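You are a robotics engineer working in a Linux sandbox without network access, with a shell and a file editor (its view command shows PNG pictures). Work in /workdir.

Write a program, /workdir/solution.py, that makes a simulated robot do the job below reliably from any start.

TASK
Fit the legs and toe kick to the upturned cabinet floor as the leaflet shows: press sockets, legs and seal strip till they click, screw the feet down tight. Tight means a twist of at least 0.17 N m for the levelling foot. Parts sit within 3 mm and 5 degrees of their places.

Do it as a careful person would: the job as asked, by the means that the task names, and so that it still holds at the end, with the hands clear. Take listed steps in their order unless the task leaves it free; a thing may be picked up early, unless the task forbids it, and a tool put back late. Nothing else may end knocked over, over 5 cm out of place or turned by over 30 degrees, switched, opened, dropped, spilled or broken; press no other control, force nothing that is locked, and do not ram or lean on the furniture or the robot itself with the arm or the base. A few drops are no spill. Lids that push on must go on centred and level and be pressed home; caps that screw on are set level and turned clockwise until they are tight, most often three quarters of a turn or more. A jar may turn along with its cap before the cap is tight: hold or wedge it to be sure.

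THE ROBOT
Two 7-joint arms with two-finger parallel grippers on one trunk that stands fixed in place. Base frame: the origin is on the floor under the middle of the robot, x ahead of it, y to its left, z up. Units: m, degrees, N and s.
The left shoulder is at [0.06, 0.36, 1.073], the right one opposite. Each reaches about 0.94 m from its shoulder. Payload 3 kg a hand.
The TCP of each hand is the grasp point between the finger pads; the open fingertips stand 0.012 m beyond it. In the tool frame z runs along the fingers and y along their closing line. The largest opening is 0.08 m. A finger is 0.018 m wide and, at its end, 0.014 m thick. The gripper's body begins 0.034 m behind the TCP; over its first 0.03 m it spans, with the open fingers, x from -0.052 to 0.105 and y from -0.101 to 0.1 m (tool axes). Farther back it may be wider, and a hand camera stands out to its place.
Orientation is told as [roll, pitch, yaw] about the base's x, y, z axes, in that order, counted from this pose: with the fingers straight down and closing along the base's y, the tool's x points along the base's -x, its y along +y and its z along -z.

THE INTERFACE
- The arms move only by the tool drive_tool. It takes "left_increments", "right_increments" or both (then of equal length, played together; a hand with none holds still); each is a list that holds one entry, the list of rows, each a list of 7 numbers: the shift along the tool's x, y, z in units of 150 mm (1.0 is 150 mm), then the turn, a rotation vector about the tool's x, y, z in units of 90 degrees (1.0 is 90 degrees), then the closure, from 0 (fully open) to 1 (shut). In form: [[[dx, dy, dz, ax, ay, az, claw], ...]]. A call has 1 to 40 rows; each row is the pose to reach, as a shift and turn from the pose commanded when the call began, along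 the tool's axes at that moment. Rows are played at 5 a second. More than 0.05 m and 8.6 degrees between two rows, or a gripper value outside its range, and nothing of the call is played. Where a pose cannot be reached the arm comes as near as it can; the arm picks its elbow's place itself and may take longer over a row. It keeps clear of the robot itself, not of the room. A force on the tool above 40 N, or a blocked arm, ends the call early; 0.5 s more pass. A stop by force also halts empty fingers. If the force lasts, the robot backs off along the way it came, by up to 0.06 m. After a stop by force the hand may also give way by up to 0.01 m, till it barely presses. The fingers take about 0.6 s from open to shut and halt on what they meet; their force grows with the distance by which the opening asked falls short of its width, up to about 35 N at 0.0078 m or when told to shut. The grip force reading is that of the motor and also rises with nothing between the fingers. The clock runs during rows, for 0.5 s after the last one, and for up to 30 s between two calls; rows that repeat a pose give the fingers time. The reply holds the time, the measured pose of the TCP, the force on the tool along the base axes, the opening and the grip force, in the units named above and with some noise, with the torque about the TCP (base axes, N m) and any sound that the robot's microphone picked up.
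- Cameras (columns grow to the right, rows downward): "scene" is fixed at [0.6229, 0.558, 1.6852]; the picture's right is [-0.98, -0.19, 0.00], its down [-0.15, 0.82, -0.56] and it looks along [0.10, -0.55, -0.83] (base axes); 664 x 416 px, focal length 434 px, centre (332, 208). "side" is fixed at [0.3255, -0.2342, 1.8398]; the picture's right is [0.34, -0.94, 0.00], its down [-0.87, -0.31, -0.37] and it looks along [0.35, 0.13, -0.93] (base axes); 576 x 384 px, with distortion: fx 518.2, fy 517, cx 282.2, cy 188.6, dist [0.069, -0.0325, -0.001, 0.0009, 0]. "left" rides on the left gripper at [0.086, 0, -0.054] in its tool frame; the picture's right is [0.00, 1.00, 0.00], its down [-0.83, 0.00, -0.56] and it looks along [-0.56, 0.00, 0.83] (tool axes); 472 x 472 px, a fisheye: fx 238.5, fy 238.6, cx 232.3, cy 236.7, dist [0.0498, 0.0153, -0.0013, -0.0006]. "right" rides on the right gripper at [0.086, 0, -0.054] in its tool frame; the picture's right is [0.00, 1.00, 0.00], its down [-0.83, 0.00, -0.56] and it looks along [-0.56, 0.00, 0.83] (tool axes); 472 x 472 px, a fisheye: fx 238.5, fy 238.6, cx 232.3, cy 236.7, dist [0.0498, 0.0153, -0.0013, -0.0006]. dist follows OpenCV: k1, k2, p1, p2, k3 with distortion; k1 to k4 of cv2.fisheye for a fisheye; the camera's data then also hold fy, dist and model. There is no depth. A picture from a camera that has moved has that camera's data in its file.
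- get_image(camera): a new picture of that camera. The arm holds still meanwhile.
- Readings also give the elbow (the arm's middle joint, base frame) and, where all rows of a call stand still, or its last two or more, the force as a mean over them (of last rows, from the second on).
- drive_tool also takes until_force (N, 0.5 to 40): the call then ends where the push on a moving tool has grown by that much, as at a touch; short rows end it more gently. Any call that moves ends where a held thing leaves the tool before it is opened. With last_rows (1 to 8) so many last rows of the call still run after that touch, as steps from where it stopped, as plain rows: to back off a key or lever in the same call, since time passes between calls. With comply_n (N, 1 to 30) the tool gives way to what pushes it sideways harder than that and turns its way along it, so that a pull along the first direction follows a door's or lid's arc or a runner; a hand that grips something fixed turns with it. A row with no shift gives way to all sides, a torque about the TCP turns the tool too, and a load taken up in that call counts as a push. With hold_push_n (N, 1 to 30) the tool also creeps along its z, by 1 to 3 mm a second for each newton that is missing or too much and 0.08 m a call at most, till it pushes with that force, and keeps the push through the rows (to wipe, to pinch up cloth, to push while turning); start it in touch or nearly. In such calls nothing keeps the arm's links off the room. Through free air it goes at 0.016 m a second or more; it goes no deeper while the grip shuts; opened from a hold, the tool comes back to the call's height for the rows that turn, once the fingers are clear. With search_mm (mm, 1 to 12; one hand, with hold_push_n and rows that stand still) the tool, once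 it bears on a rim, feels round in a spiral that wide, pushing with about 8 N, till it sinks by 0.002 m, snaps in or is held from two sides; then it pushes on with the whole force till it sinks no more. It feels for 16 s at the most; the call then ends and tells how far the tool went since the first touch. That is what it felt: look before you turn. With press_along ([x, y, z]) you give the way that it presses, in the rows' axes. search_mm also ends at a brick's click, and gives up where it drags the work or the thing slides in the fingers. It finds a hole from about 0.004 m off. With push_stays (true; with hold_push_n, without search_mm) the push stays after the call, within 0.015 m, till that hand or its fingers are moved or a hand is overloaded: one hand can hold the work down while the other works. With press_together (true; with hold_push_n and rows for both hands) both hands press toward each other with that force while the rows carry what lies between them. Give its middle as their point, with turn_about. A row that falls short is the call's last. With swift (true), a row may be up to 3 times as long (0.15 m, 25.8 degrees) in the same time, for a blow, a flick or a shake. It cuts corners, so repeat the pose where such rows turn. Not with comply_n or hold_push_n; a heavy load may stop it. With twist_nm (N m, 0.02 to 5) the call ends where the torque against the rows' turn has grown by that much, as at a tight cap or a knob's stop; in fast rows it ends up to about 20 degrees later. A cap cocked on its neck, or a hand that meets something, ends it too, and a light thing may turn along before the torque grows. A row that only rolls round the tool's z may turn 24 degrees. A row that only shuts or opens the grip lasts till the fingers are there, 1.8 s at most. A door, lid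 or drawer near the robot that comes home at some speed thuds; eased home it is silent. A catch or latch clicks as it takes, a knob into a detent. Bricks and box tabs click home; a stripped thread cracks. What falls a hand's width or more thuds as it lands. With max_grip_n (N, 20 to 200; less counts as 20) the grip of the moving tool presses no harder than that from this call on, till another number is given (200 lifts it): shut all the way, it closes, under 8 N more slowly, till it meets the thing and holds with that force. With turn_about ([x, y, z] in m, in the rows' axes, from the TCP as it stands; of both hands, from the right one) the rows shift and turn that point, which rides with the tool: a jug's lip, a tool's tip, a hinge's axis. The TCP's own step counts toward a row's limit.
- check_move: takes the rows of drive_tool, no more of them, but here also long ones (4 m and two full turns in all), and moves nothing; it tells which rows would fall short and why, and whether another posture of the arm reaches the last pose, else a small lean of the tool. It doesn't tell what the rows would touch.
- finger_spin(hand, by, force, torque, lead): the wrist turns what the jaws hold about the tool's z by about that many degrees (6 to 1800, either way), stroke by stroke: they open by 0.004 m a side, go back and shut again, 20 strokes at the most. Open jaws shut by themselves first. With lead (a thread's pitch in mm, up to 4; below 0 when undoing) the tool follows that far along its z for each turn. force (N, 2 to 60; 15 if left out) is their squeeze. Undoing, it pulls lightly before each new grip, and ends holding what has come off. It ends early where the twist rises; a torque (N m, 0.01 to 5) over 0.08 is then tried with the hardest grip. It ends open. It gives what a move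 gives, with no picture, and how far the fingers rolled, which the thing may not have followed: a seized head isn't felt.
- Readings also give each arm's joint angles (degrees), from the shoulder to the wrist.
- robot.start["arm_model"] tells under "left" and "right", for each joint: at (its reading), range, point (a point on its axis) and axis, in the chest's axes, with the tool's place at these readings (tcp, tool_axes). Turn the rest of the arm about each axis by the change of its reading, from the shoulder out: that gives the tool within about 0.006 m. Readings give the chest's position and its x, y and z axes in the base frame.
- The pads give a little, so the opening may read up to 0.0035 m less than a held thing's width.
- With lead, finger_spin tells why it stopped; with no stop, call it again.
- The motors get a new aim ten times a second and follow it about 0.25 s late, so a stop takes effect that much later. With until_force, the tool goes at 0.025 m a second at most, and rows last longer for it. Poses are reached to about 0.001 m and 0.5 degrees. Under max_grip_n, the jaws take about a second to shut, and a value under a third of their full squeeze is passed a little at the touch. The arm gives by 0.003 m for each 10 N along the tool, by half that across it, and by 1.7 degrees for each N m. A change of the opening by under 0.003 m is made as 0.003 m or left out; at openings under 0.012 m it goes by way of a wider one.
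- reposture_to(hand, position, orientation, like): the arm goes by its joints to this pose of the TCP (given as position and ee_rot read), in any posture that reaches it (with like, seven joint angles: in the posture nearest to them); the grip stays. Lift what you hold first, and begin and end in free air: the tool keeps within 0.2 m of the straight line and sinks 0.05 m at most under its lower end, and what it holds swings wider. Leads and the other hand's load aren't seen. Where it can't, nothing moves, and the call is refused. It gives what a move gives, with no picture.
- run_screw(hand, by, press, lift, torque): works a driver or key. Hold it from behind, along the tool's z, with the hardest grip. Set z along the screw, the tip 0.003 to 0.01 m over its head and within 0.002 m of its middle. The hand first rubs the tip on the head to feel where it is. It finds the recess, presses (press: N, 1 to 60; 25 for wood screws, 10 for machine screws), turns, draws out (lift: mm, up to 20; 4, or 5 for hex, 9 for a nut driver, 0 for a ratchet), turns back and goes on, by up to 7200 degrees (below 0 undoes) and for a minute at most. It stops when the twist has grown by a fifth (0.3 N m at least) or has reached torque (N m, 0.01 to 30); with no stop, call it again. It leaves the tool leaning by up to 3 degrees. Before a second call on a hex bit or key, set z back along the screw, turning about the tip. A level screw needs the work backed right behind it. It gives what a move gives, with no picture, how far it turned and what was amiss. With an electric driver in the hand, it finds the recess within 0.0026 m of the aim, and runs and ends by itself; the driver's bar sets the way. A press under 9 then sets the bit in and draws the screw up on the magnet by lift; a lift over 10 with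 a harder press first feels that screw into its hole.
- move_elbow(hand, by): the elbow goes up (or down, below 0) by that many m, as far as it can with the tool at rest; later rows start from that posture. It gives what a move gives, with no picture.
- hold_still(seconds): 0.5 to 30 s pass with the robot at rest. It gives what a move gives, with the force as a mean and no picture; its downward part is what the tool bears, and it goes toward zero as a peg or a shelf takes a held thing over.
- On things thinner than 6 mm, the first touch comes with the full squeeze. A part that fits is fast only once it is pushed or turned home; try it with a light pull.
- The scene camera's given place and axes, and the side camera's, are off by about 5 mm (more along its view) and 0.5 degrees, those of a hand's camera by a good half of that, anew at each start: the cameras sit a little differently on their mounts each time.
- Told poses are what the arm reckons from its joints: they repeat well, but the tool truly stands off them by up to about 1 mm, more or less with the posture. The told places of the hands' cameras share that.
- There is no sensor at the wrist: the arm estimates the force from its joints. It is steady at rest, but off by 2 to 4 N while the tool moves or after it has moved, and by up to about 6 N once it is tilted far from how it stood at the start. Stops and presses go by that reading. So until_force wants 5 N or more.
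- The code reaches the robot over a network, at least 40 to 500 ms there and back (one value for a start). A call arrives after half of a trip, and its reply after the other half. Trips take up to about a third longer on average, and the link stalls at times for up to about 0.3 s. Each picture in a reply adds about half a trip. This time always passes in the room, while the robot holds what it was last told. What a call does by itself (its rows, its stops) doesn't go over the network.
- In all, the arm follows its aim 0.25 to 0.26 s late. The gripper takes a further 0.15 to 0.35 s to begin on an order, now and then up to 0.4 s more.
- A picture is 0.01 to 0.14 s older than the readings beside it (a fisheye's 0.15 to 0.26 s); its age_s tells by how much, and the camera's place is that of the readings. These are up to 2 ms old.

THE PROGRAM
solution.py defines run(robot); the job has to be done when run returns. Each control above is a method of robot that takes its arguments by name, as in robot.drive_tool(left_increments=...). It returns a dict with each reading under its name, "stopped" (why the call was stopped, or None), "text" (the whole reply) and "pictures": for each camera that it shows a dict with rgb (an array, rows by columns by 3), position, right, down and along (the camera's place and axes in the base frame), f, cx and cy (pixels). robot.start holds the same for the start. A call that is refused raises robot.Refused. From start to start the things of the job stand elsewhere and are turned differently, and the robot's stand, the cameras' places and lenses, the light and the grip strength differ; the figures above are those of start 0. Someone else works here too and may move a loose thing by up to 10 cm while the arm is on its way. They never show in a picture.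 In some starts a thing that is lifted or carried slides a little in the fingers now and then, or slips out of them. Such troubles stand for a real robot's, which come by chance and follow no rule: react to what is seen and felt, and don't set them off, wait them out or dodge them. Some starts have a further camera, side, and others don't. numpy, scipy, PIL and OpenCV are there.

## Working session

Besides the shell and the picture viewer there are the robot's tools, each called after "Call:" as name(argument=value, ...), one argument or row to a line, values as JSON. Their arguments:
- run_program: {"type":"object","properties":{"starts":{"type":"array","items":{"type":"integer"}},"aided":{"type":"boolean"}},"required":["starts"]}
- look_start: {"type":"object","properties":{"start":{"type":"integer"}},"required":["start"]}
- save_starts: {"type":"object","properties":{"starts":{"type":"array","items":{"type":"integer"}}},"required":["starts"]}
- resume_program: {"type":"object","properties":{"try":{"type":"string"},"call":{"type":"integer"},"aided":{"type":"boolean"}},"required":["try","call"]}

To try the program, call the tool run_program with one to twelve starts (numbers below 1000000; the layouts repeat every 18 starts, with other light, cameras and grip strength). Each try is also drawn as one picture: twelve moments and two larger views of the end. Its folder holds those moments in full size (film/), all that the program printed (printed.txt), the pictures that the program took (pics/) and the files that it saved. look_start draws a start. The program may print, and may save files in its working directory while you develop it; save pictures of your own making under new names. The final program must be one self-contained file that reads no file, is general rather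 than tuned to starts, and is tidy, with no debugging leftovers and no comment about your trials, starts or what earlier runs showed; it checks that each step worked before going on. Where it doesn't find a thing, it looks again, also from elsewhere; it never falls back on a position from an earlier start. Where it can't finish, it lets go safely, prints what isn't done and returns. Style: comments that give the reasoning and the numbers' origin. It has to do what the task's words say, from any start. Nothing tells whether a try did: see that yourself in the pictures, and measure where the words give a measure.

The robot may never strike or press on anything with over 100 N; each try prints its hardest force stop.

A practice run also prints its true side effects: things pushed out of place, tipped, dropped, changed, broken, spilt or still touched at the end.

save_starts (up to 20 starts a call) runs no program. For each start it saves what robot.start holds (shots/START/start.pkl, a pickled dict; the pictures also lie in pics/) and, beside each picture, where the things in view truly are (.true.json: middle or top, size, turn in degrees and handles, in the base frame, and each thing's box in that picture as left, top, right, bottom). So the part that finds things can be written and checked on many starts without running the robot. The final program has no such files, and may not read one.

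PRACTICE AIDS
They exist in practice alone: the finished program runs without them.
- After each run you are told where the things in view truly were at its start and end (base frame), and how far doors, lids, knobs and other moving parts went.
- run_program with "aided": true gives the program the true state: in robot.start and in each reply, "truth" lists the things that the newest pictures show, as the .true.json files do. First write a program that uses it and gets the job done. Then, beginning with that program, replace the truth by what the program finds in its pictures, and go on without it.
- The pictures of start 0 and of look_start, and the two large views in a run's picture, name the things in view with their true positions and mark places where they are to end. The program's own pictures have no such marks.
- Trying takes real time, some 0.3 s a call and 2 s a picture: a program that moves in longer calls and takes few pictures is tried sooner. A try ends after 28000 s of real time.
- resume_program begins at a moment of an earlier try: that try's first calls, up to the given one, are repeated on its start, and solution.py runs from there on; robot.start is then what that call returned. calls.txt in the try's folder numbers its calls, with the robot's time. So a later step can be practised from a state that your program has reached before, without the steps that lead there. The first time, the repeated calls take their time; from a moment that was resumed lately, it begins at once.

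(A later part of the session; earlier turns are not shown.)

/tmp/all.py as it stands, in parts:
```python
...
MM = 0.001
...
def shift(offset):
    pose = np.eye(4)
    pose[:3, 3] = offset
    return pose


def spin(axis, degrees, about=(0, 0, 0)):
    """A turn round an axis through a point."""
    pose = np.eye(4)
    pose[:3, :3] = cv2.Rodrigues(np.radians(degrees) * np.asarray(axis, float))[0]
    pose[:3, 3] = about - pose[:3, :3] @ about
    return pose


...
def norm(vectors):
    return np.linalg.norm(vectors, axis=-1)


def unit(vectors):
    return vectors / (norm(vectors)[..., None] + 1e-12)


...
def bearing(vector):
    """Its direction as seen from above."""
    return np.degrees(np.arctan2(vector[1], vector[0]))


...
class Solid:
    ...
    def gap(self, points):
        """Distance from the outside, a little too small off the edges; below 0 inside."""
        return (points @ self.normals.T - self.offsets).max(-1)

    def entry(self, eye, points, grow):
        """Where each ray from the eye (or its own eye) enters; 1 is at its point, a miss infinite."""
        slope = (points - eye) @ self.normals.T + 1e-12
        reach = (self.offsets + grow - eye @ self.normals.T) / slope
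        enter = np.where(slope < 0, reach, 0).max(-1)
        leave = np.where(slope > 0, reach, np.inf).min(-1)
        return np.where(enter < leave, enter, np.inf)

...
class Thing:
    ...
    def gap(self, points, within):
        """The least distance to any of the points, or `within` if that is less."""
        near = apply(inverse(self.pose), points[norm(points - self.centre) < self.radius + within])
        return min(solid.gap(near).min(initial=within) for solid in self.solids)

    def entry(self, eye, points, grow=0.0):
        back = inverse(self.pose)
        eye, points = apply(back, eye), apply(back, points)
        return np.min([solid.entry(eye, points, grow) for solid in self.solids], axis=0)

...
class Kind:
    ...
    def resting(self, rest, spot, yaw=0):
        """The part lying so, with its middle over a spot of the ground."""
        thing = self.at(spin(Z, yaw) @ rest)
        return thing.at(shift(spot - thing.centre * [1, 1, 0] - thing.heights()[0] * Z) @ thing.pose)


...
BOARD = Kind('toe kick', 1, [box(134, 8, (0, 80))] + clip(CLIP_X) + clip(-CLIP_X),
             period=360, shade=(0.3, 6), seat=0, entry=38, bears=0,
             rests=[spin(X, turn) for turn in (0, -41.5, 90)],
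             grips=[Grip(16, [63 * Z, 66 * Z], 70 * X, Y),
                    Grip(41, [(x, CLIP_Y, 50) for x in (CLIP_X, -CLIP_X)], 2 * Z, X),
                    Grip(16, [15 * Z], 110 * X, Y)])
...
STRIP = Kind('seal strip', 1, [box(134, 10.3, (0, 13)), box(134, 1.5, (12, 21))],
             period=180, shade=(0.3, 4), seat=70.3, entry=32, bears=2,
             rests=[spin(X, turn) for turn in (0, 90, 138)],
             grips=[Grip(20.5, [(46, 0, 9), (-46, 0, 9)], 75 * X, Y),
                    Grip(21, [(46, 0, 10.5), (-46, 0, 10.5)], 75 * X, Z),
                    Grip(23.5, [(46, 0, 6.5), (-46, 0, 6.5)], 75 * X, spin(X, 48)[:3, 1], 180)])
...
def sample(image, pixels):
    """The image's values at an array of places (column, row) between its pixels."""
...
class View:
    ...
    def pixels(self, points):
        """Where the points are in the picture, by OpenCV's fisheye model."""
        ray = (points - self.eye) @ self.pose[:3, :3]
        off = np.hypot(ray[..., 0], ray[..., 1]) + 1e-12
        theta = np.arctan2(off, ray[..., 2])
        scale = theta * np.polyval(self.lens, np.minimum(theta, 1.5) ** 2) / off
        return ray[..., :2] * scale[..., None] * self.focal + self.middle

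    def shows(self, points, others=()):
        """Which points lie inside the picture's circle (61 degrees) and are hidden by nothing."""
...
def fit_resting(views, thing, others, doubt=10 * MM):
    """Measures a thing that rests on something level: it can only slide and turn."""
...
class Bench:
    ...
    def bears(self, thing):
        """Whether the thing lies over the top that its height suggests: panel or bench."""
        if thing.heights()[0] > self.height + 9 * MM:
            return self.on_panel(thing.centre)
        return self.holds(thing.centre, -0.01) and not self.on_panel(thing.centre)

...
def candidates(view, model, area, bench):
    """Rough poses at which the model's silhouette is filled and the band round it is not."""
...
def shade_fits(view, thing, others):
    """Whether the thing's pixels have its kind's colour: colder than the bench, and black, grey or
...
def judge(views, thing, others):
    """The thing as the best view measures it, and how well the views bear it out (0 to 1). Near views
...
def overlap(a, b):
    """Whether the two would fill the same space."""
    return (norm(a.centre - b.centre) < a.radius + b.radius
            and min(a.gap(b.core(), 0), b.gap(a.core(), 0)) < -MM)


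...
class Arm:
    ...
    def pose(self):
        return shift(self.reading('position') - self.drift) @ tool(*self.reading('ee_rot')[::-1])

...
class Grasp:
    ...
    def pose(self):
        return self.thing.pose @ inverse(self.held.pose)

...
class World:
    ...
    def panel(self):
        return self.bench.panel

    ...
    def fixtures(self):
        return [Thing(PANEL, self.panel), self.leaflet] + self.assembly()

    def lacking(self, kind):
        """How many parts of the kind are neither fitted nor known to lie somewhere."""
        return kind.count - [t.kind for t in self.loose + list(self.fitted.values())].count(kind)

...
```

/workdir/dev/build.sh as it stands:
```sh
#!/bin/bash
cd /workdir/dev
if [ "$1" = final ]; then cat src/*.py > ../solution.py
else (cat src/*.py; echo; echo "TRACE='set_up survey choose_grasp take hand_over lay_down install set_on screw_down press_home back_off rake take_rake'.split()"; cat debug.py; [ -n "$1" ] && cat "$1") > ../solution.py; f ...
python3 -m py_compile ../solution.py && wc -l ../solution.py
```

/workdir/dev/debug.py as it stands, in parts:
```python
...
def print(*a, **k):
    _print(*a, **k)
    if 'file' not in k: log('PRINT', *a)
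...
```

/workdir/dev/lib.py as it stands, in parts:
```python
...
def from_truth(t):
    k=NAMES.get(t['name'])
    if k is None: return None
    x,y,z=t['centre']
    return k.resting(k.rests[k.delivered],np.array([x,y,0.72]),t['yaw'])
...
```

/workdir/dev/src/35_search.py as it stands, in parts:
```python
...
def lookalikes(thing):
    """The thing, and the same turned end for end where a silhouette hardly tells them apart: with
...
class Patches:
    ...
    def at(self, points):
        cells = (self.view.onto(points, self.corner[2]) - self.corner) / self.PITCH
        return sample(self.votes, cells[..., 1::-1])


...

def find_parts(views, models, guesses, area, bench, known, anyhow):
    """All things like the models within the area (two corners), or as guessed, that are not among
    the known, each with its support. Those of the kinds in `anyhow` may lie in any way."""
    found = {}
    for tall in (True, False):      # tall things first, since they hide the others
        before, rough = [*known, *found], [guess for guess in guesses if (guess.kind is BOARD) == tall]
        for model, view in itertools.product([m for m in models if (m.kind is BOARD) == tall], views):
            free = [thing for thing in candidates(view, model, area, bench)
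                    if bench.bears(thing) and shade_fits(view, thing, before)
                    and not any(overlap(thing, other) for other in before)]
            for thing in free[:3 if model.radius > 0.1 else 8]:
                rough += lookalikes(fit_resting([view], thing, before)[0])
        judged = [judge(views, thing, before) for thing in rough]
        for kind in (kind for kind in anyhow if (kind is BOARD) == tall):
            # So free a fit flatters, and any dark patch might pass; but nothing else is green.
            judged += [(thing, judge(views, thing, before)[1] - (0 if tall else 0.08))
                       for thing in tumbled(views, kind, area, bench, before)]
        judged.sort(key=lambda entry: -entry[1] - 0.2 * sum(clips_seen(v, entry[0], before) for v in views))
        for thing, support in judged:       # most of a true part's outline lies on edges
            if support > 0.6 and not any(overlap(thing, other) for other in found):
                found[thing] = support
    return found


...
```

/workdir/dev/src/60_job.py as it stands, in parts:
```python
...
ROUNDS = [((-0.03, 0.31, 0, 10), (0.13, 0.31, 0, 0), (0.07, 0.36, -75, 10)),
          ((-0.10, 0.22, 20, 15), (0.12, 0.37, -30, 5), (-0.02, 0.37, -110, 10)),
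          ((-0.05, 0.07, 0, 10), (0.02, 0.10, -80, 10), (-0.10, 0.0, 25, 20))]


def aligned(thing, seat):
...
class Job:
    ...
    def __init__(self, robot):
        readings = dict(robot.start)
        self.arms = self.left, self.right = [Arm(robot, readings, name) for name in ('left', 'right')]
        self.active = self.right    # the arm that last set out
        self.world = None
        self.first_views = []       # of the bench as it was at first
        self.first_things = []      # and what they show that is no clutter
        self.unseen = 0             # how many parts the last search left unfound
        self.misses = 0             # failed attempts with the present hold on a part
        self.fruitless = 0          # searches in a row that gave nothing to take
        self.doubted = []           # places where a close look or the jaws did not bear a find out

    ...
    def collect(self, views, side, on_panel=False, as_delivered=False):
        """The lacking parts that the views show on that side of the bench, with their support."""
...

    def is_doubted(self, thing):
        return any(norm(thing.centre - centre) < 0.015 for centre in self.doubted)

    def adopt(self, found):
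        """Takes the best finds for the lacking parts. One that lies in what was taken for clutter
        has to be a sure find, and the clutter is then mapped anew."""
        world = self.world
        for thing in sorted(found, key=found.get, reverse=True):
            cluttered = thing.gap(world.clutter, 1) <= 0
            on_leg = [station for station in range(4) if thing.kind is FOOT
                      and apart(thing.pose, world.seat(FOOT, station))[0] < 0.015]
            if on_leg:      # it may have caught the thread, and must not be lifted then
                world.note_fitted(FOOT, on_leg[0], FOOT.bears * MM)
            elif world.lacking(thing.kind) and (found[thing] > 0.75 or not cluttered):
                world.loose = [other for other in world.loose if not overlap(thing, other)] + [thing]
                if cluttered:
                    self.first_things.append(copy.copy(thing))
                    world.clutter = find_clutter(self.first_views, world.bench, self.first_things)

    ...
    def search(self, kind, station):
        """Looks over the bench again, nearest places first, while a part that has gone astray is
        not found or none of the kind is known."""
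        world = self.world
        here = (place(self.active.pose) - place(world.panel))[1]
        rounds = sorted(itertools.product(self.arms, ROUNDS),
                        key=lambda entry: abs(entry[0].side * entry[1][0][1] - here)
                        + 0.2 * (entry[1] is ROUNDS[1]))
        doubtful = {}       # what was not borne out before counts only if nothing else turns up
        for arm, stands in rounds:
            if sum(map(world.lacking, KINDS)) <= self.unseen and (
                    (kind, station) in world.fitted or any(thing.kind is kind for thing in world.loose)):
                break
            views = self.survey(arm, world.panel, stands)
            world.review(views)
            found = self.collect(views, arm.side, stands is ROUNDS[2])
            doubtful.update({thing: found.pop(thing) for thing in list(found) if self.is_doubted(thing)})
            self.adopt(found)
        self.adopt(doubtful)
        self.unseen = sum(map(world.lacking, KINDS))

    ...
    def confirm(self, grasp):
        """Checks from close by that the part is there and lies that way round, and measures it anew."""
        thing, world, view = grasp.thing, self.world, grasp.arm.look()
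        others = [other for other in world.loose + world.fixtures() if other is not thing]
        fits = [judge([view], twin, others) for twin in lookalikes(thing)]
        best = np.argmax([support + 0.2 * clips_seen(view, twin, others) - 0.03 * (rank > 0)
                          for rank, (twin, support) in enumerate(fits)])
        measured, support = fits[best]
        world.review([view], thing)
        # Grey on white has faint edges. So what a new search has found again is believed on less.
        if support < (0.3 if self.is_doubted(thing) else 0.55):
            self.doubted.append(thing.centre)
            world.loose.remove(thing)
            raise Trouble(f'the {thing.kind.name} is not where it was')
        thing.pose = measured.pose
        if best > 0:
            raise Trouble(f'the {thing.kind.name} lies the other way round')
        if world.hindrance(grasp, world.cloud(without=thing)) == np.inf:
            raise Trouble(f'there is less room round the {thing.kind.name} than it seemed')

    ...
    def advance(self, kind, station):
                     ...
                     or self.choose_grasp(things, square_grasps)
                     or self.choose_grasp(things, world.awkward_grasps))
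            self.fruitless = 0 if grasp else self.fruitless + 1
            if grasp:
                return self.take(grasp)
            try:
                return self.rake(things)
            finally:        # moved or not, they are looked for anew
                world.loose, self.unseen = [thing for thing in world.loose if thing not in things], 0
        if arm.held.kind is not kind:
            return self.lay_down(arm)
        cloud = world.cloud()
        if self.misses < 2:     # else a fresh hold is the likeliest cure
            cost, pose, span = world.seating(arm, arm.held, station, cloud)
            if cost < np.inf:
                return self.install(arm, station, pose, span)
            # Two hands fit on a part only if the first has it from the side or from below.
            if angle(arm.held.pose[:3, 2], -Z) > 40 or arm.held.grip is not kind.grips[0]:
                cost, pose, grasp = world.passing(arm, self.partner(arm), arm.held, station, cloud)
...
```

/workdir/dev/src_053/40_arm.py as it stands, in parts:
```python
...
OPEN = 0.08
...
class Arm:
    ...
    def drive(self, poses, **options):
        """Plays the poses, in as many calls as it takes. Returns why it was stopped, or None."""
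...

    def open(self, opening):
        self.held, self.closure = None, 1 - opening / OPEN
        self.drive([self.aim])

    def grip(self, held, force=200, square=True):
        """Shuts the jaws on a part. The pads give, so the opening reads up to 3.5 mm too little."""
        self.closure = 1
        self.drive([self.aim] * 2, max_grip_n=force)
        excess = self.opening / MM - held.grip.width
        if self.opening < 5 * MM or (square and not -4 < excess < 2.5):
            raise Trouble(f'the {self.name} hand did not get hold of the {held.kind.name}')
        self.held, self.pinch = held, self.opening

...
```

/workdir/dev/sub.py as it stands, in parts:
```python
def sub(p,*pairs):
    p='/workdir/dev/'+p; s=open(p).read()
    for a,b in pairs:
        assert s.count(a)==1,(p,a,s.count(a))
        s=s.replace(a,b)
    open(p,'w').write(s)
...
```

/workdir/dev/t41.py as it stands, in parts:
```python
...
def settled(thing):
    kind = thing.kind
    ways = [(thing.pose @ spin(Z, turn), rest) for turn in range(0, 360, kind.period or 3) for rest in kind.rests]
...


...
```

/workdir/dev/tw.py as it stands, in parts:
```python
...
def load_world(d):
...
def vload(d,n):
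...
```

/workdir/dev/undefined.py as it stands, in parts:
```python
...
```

View /workdir/v/a.png

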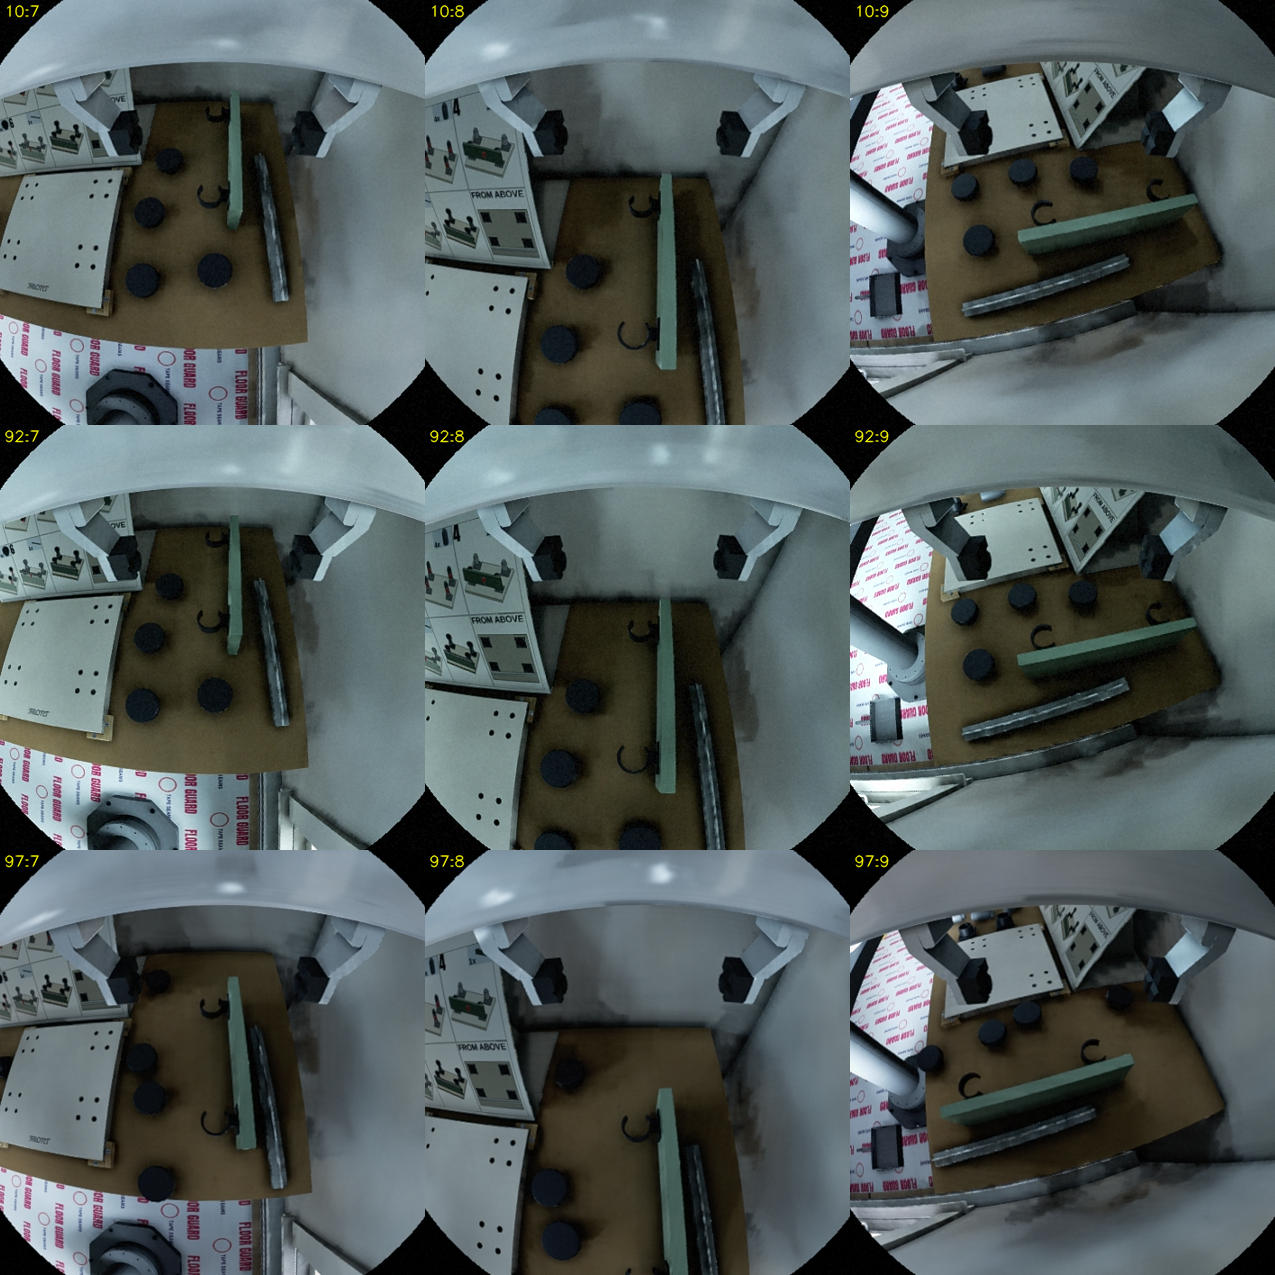

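```bash
cd /workdir/dev && cat > t80.py <<'EOF'
from tw import *
for run in sys.argv[1:]:
    d=glob.glob('../runs/'+run+'*')[0]; W=load_world(d); views=[vload(d,n) for n in (7,8,9)]
    for v in views: pass
    truth=[t for v in views for t in (v.r['truth'] or []) if 'strip' in t['name']][0]
    T=from_truth(truth); print(run,'truth',T.centre*1000,truth['yaw'])
    before=[t for t in W.loose if t.kind is BOARD]+W.fixtures(); b=W.bench
    span=sorted(W.panel[1,3]-np.array((0.1,0.6))); area=np.array([[b.low[0],max(span[0],b.low[1]-0.02)],[b.high[0],span[1]]])
    model=STRIP.resting(STRIP.rests[0],b.height*Z)
    for v in views:
        c=candidates(v,model,area,b)
        core=T.core(); core=core[v.shows(core,before)]
        print('  view: true shade',np.median(sample(v.bright,v.pixels(core))).round(2),'warm70',np.percentile(sample(v.warm,v.pixels(core)),70).round(2),'true judge',round(judge([v],T,before)[1],2), 'raw', round(fit_resting([v],T,before)[1].support,2))
        for t in c[:5]:
            f=fit_resting([v],t,before)[0]
            print('     cand',(t.centre*1000).round(),round(bearing(t.pose[:,0])),b.bears(t),shade_fits(v,t,before),any(overlap(t,o) for o in before),'->',(f.centre*1000).round(),round(judge(views,f,before)[1],2))
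    print('  judge true',judge(views,T,before)[1])
EOF
python3 t80.py 059_start110 057_start92 057_start97 2>&1 | head -70
```

```text
059_start110 truth [ 714.  -489.   730.5] 3.0
  view: true shade 1.15 warm70 -0.78 true judge 0.77 raw 0.77
     cand [ 708. -496.  731.] 0 True True False -> [ 707. -495.  731.] 0.49
     cand [ 705. -223.  731.] 0 True False True -> [ 707. -220.  731.] 0.44
     cand [ 670. -223.  731.] 0 True False True -> [ 667. -223.  731.] 0.0
     cand [ 726. -223.  731.] 0 True False True -> [ 727. -221.  731.] 0.49
     cand [ 831. -444.  731.] 171 True False True -> [ 831. -443.  731.] 0.0
  view: true shade 1.28 warm70 -0.77 true judge 0.84 raw 0.84
     cand [ 824. -430.  731.] 3 True False True -> [ 826. -432.  731.] 0.0
     cand [ 750. -493.  731.] 3 True True False -> [ 750. -492.  731.] 0.62
  view: true shade 1.13 warm70 -0.81 true judge 1.0 raw 1.0
     cand [ 715. -496.  731.] 0 True True False -> [ 715. -496.  731.] 0.53
     cand [ 820. -402.  731.] 0 True False False -> [ 819. -403.  731.] 0.0
     cand [ 834. -440.  731.] 177 True False True -> [ 836. -438.  731.] 0.33
     cand [ 953. -160.  731.] 42 True True True -> [ 950. -164.  731.] 0.0
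  judge true 0.8853563063178194
057_start92 truth [ 715.  -488.   730.5] 3.0
  view: true shade 1.13 warm70 -0.79 true judge 0.71 raw 0.71
     cand [ 719. -485.  731.] 6 True True False -> [ 714. -485.  731.] 0.49
     cand [ 831. -436.  731.] 174 True False True -> [ 827. -438.  731.] 0.0
     cand [ 701. -222.  731.] 0 True False True -> [ 700. -220.  731.] 0.57
  view: true shade 1.52 warm70 -0.79 true judge 0.75 raw 0.75
     cand [ 824. -425.  731.] 3 True False True -> [ 825. -426.  731.] 0.0
  view: true shade 1.22 warm70 -0.81 true judge 0.98 raw 0.98
     cand [ 715. -495.  731.] 0 True True False -> [ 715. -494.  731.] 0.58
     cand [ 820. -401.  731.] 0 True False False -> [ 820. -401.  731.] 0.0
     cand [ 831. -229.  731.] 174 True False True -> [ 827. -230.  731.] 0.0
     cand [ 817. -425.  731.] 165 True False True -> [ 822. -427.  731.] 0.25
     cand [ 915. -194.  731.] 42 True False True -> [ 916. -193.  731.] 0.0
  judge true 0.8320555162048492
057_start97 truth [ 661.  -475.   730.5] -176.0
  view: true shade 0.73 warm70 -0.84 true judge 0.71 raw 0.71
     cand [ 797. -430.  730.] 177 True False True -> [ 795. -429.  730.] 0.0
     cand [ 702. -223.  730.] 0 True False True -> [ 708. -222.  730.] 0.27
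     cand [ 657. -486.  730.] 0 True True False -> [ 661. -484.  730.] 0.43
     cand [ 797. -461.  730.] 15 True True False -> [ 794. -460.  730.] 0.2
     cand [ 667. -223.  730.] 0 True False True -> [ 666. -221.  730.] 0.0
  view: true shade 0.57 warm70 -0.9 true judge 0.6 raw 0.6
     cand [ 755. -430.  730.] 177 True False True -> [ 755. -433.  730.] 0.0
     cand [ 755. -461.  730.] 12 True False False -> [ 757. -462.  730.] 0.34
  view: true shade 0.88 warm70 -0.85 true judge 1.0 raw 1.0
     cand [ 751. -402.  730.] 0 True False False -> [ 751. -402.  730.] 0.0
     cand [ 681. -405.  730.] 3 True False False -> [ 681. -406.  730.] 0.16
     cand [ 660. -486.  730.] 0 True True False -> [ 661. -484.  730.] 0.43
     cand [ 674. -440.  730.] 165 True False True -> [ 677. -440.  730.] 0.0
     cand [ 765. -447.  730.] 21 True False True -> [ 765. -448.  730.] 0.18
  judge true 0.8273917321373101
```

```bash
cd /workdir/dev && cp -r src src_059 && cat > /tmp/e1.py <<'EOF'
from sub import sub
sub('src/35_search.py',
('''def find_parts(views, models''','''def settled(view, thing, others):
    """A rough find, measured. A seal strip's shadow and its many parallel edges can hold a fit fast
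    beside it, so there the fit is also started from either side."""
    across = unit(np.cross(Z, thing.pose[:3, 0])) * MM
    starts = itertools.product((0, 5, -5, 10, -10), (0, 3, -3)) if thing.kind is STRIP else [(0, 0)]
    poses = [shift(aside * across) @ spin(Z, turn, thing.centre) @ thing.pose for aside, turn in starts]
    return max((fit_resting([view], thing.at(pose), others) for pose in poses),
               key=lambda entry: entry[1].support)[0]


def find_parts(views, models'''),
('''lookalikes(fit_resting([view], thing, before)[0])''','''lookalikes(settled(view, thing, before))'''))
EOF
PYTHONPATH=$PYTHONPATH:. python3 /tmp/e1.py
cat > t81.py <<'EOF'
from tw import *
import time
runs=sorted(sum((glob.glob(f'../runs/{p}_*') for p in ('044','045','053','057','059')),[]))[int(sys.argv[1])::2]
for d in runs:
    try: W=load_world(d); views=[vload(d,n) for n in (7,8,9)]
    except Exception as e: print(d,e); continue
    tr=[t for v in views for t in (v.r['truth'] or []) if 'strip' in t['name']]
    if not tr or views[0].r['name']!='right': continue
    T=from_truth(tr[0]); b=W.bench; t0=time.time()
    before=[t for t in W.loose if t.kind is BOARD]+W.fixtures()
    span=sorted(W.panel[1,3]-np.array((0.1,0.6))); area=np.array([[b.low[0],max(span[0],b.low[1]-0.02)],[b.high[0],span[1]]])
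    f=find_parts(views,[STRIP.resting(STRIP.rests[0],b.height*Z)],[],area,b,before,[])
    old=[t for t in W.loose if t.kind is STRIP]
    print(d[8:],'old',[((t.centre-T.centre)[:2]*1000).round().tolist() for t in old],'new',[(((t.centre-T.centre)[:2]*1000).round().tolist(),round(s,2)) for t,s in f.items()],f'{time.time()-t0:.0f}s',flush=True)
EOF
(python3 t81.py 0 > /tmp/a0.txt 2>&1 & python3 t81.py 1 > /tmp/a1.txt 2>&1; wait); sort /tmp/a0.txt /tmp/a1.txt | sed 's/np.float64//g; s/\.0\b//g' | cut -c1-140
```

```text
044_start43 old [[-2, -3]] new [([-2, -3], (0.84))] 8s
044_start44 old [[-0, 0]] new [([0, 0], (0.9))] 8s
044_start45 old [[-0, 1]] new [([-0, 1], (0.96))] 8s
044_start46 old [[-1, 1]] new [([-1, 1], (0.92))] 9s
044_start47 old [[0, 1]] new [([0, 1], (0.91))] 8s
044_start48 old [[1, 0]] new [([1, 0], (0.95))] 7s
044_start49 old [[-0, 0]] new [([-0, 0], (0.86))] 8s
044_start50 old [[0, -1]] new [([0, -1], (0.84))] 9s
044_start51 old [[1, -1]] new [([1, -1], (0.91))] 8s
044_start52 old [[1, 1]] new [([1, 1], (0.88))] 8s
044_start53 old [[0, 0]] new [([0, 0], (0.85))] 9s
044_start58 old [[-0, 2]] new [([-0, 2], (0.96))] 7s
045_start54 old [[0, 1]] new [([0, 1], (0.91))] 7s
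045_start55 old [[0, -1]] new [([0, -1], (0.9))] 8s
045_start56 old [[-1, -1]] new [([-1, -1], (0.85))] 7s
045_start57 old [[0, -0]] new [([0, -0], (0.95))] 8s
045_start59 old [[-0, -0]] new [([-0, -0], (0.84))] 8s
045_start60 old [[1, 0]] new [([1, 0], (0.97))] 8s
045_start61 old [[0, 1]] new [([0, 1], (0.85))] 7s
045_start62 old [[1, -1]] new [([1, -1], (0.78))] 8s
045_start63 old [[-1, -1]] new [([-1, -1], (0.83))] 8s
045_start64 old [[0, -0]] new [([1, -0], (0.88))] 8s
045_start67 old [[1, 0]] new [([1, 0], (0.84))] 8s
045_start68 old [[0, -1]] new [] 8s
053_start79 old [[0, -0]] new [([0, -0], (0.83))] 7s
053_start80 old [[2, -0]] new [([2, -0], (0.82))] 8s
053_start81 old [[0, -0]] new [([0, -0], (0.9))] 8s
053_start82 old [[-1, 0]] new [([-1, 0], (0.85))] 8s
053_start83 old [[-0, 1]] new [([-0, 1], (0.9))] 9s
053_start84 old [[-0, 1]] new [([-0, 1], (0.97))] 7s
053_start85 old [[-0, 1]] new [([-0, 1], (0.87))] 8s
053_start86 old [[0, -0]] new [([0, -0], (0.78))] 10s
053_start87 old [[1, -0]] new [([1, -0], (0.91))] 8s
053_start88 old [[-0, -0]] new [([-0, -0], (0.93))] 8s
053_start89 old [[0, -0]] new [([0, -0], (0.82))] 10s
053_start90 old [[-0, -0]] new [([-0, -0], (0.91))] 7s
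057_start100 old [[1, 0]] new [([1, 0], (0.9))] 9s
057_start101 old [[-0, 1]] new [([-0, 1], (0.86))] 9s
057_start102 old [[-0, -0]] new [([-0, -0], (0.95))] 7s
057_start91 old [[0, -1]] new [([0, -1], (0.85))] 7s
057_start92 old [] new [([-0, -1], (0.84))] 7s
057_start93 old [[0, 0]] new [([0, 0], (0.84))] 7s
057_start94 old [[0, 0]] new [([0, 0], (0.92))] 6s
057_start95 old [[6, -7]] new [([1, 2], (0.86))] 7s
057_start96 old [[-0, 0]] new [([-0, 0], (0.95))] 6s
057_start97 old [] new [([-1, -1], (0.83))] 7s
057_start98 old [[0, -1]] new [([0, -1], (0.93))] 6s
057_start99 old [[0, 0]] new [([0, 0], (0.93))] 7s
059_start103 old [[-0, -0]] new [([-0, -0], (0.88))] 7s
059_start104 old [[1, 1]] new [([1, 1], (0.85))] 8s
059_start105 old [[0, -0]] new [([0, -0], (0.86))] 6s
059_start106 old [[1, -0]] new [([1, -0], (0.78))] 7s
059_start107 old [[1, 0]] new [([1, 0], (0.87))] 8s
059_start108 old [[0, -0]] new [([0, -0], (0.9))] 8s
059_start109 old [[1, -2]] new [([1, -2], (0.97))] 7s
059_start110 old [] new [([1, -0], (0.88))] 8s
059_start111 old [[0, 1]] new [([0, 1], (0.86))] 8s
059_start112 old [[-0, 0]] new [([-0, 0], (0.84))] 7s
059_start113 old [[0, -1]] new [([1, -1], (0.84))] 7s
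059_start114 old [[-1, -1]] new [([-1, -1], (0.97))] 8s
```

```bash
cd /workdir/dev && cat > /tmp/e2.py <<'EOF'
from sub import sub
sub('src/60_job.py',
('''    def is_doubted(self, thing):
        return any(norm(thing.centre - centre) < 0.015 for centre in self.doubted)
''','''    def doubts(self, thing):
        """How often a find in this place has come to nothing."""
        return sum(norm(thing.centre - centre) < 0.015 for centre in self.doubted)
'''),
('''            cluttered = thing.gap(world.clutter, 1) <= 0
            on_leg''','''            cluttered = thing.gap(world.clutter, 1) <= 0
            if not world.lacking(thing.kind) or (cluttered and found[thing] < SURE):
                continue
            on_leg'''),
('''            elif world.lacking(thing.kind) and (found[thing] > 0.75 or not cluttered):
''','''            else:
'''),
('''        doubtful = {}       # what was not borne out before counts only if nothing else turns up
''','''        unsure = {}     # these count only if nothing better turns up
'''),
('''            found = self.collect(views, arm.side, stands is ROUNDS[2])
            doubtful.update({thing: found.pop(thing) for thing in list(found) if self.is_doubted(thing)})
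            self.adopt(found)
        self.adopt(doubtful)
''','''            found = {thing: support - 0.15 * self.doubts(thing)
                     for thing, support in self.collect(views, arm.side, stands is ROUNDS[2]).items()}
            unsure.update({thing: found.pop(thing) for thing in list(found) if found[thing] < SURE})
            self.adopt(found)
        self.adopt(unsure)
'''),
('''self.is_doubted(thing) else 0.55''','''self.doubts(thing) else 0.55'''),
('''          ((-0.05, 0.07, 0, 10), (0.02, 0.10, -80, 10), (-0.10, 0.0, 25, 20))]
''','''          ((-0.05, 0.07, 0, 10), (0.02, 0.10, -80, 10), (-0.10, 0.0, 25, 20))]
SURE = 0.75     # a find's support; two straight edges, of a plank say, match up to 0.7 of an outline
'''),
('''                world.loose, self.unseen = [thing for thing in world.loose if thing not in things], 0
''','''                world.loose, self.unseen = [thing for thing in world.loose if thing not in things], 0
                self.doubted += [thing.centre for thing in things]
'''),
('''places where a close look or the jaws did not bear a find out''','''places where a find has come to nothing'''))
sub('src/40_arm.py',
('''    def open(self, opening):
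        self.held, self.closure = None, 1 - opening / OPEN
        self.drive([self.aim])
''','''    def set_jaws(self, closure, rows, **options):
        """A stop by force halts the fingers, so they are then told once more."""
        self.closure = closure
        if self.drive([self.aim] * rows, **options):
            self.drive([self.aim] * rows, **options)

    def open(self, opening):
        self.held = None
        self.set_jaws(1 - opening / OPEN, 1)
'''),
('''        self.closure = 1
        self.drive([self.aim] * 2, max_grip_n=force)
''','''        self.set_jaws(1, 2, max_grip_n=force)
'''))
EOF
PYTHONPATH=$PYTHONPATH:. python3 /tmp/e2.py; awk 'length>110{print FILENAME": "FNR}' src/*; grep -n "is_doubted" -r src debug.py drop.py; W=330 ./C 045_start56 405 440 | sed "s/ J \[.*sw -*[0-9]*//; s/ T \[[^]]*\]//; s/{'stops.*//" | cut -c1-200 | sed -n 1,32p
```

```text
[ 405 772.3] . l 6 [758.2 252.7 988.1] [-1.2, 6.5, -19.3] F [-2.2, 2.5, 0.0] o 0.0447 0.0 
[ 406 773.8] . l 5 [805.1 285.1 988.2] [0.2, 4.8, -30.0] F [-2.0, 1.2, 0.2] o 0.0447 0.0 
[ 407 773.8] look 65 left 
[ 408 775.7] . l 6 [747.3 285. 988.6] [1.6, 5.0, -63.4] F [1.0, 0.8, -0.2] o 0.0447 0.0 
[ 409 777.5] . l 6 [677.5 284.9 988.1] [0.8, 9.2, -103.3] F [-1.4, 1.0, 1.6] o 0.0447 0.2 
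[ 410 778.6] . l 3 [666.3 285.4 988.7] [-0.1, 9.9, -110.2] F [-0.7, 1.4, 0.0] o 0.0447 0.1 
[ 411 778.6] look 66 left 
[ 411 778.6] < survey list 0.2s 
[ 411 778.6] found 
[ 411 778.6] > choose_grasp list function None
[ 411 778.6] < choose_grasp Grasp(right toe kick90@[ 823.8 -485.7 751.5] g1 [ 725.52 -486.11 782.21] lean [-0.01 -0.1 ] yaw -95.7 cost 19) 0.4s 
[ 411 778.6] > take Grasp(right toe kick90@[ 823.8 -485.7 751.5] g1 [ 725.52 -486.11 782.21] lean [-0.01 -0.1 ] yaw -95.7 cost 19)
[ 412 798.3] . l 6 [ 646.9 365.4 1001.4] [3.9, 5.9, -77.3] F [-0.9, 1.6, 0.4] o 0.0447 0.0 
[ 413 800.1] . l 6 [ 623.6 462.6 1012.3] [3.5, 1.1, -38.7] F [-1.1, 0.9, -0.5] o 0.0447 0.1 
[ 414 802.2] . l 8 [ 600.6 560. 1019.9] [0.0, 0.1, -0.1] F [-0.1, 1.4, 0.2] o 0.0447 0.1 
[ 415 804.4] . r 6 [ 668.7 -448.7 1006.9] [-0.1, 0.2, -32.0] F [0.4, 0.2, 1.2] o 0.0461 0.0 
[ 416 806.2] . r 6 [ 702.7 -470.9 959.6] [0.1, -0.1, -70.2] F [0.3, -1.6, 0.9] o 0.0461 0.1 
[ 417 808.0] . r 6 [ 725.8 -486.4 912.3] [-0.1, -0.1, -95.7] F [1.0, -1.0, 2.2] o 0.0461 0.1 
[ 418 808.0] look 67 right 
[ 419 810.5] . r 6 [ 726. -487.2 827. ] [-0.1, -0.1, -95.6] F [-0.3, -0.3, -0.1] o 0.0461 0.1 
[ 420 812.8] . r 9 {'until_force': 7} [ 725.9 -487.8 782.1] [0.2, 0.2, -95.6] F [-0.2, 0.0, 1.3] o 0.0461 0.1 
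[ 421 814.7] . r 2 {'max_grip_n': 200} [ 727.8 -486.9 788.2] [-0.4, 0.0, -95.6] F [0.1, -1.1, 2.6] o 0.0171 38.0 STOP  2 (right hand): the held thing left the tool; the commanded pose is now the measu
[ 421 814.7] PRINT Trouble: the right hand did not get hold of the toe kick.
[ 421 814.7] > back_off
[ 422 815.8] . r 1 [ 726.8 -486.8 788.1] [0.0, 0.0, -95.6] F [0.9, -0.6, 1.1] o 0.0249 0.1 
[ 423 816.9] . r 3 [ 727.8 -486.7 838.2] [0.0, 0.0, -95.6] F [0.9, -2.0, 0.1] o 0.0348 0.1 
[ 423 816.9] ADVANCE toe kick None
[ 423 816.9] > survey right [685.99 -84.82 738.4 ] lean [0. 0.] yaw 179.9 tuple
[ 424 818.7] . r 6 [ 703.7 -456.1 908.1] [-3.1, 1.4, -63.7] F [0.9, 0.4, 0.7] o 0.0348 0.1 
[ 425 820.6] . r 6 [ 675.6 -419.4 968.6] [-3.3, 6.9, -25.8] F [0.5, -0.4, 0.7] o 0.0348 0.0 
[ 426 822.3] . r 6 [ 656.5 -394.6 988.3] [-0.1, 10.0, 0.1] F [-0.9, 0.0, -0.2] o 0.0348 0.1 
[ 427 822.3] look 68 right 
```

```bash
cd /workdir/dev && ./build.sh && python3 undefined.py | head -5
```

```text
2409 ../solution.py
unused _restore
unused os
unused def _restore
```

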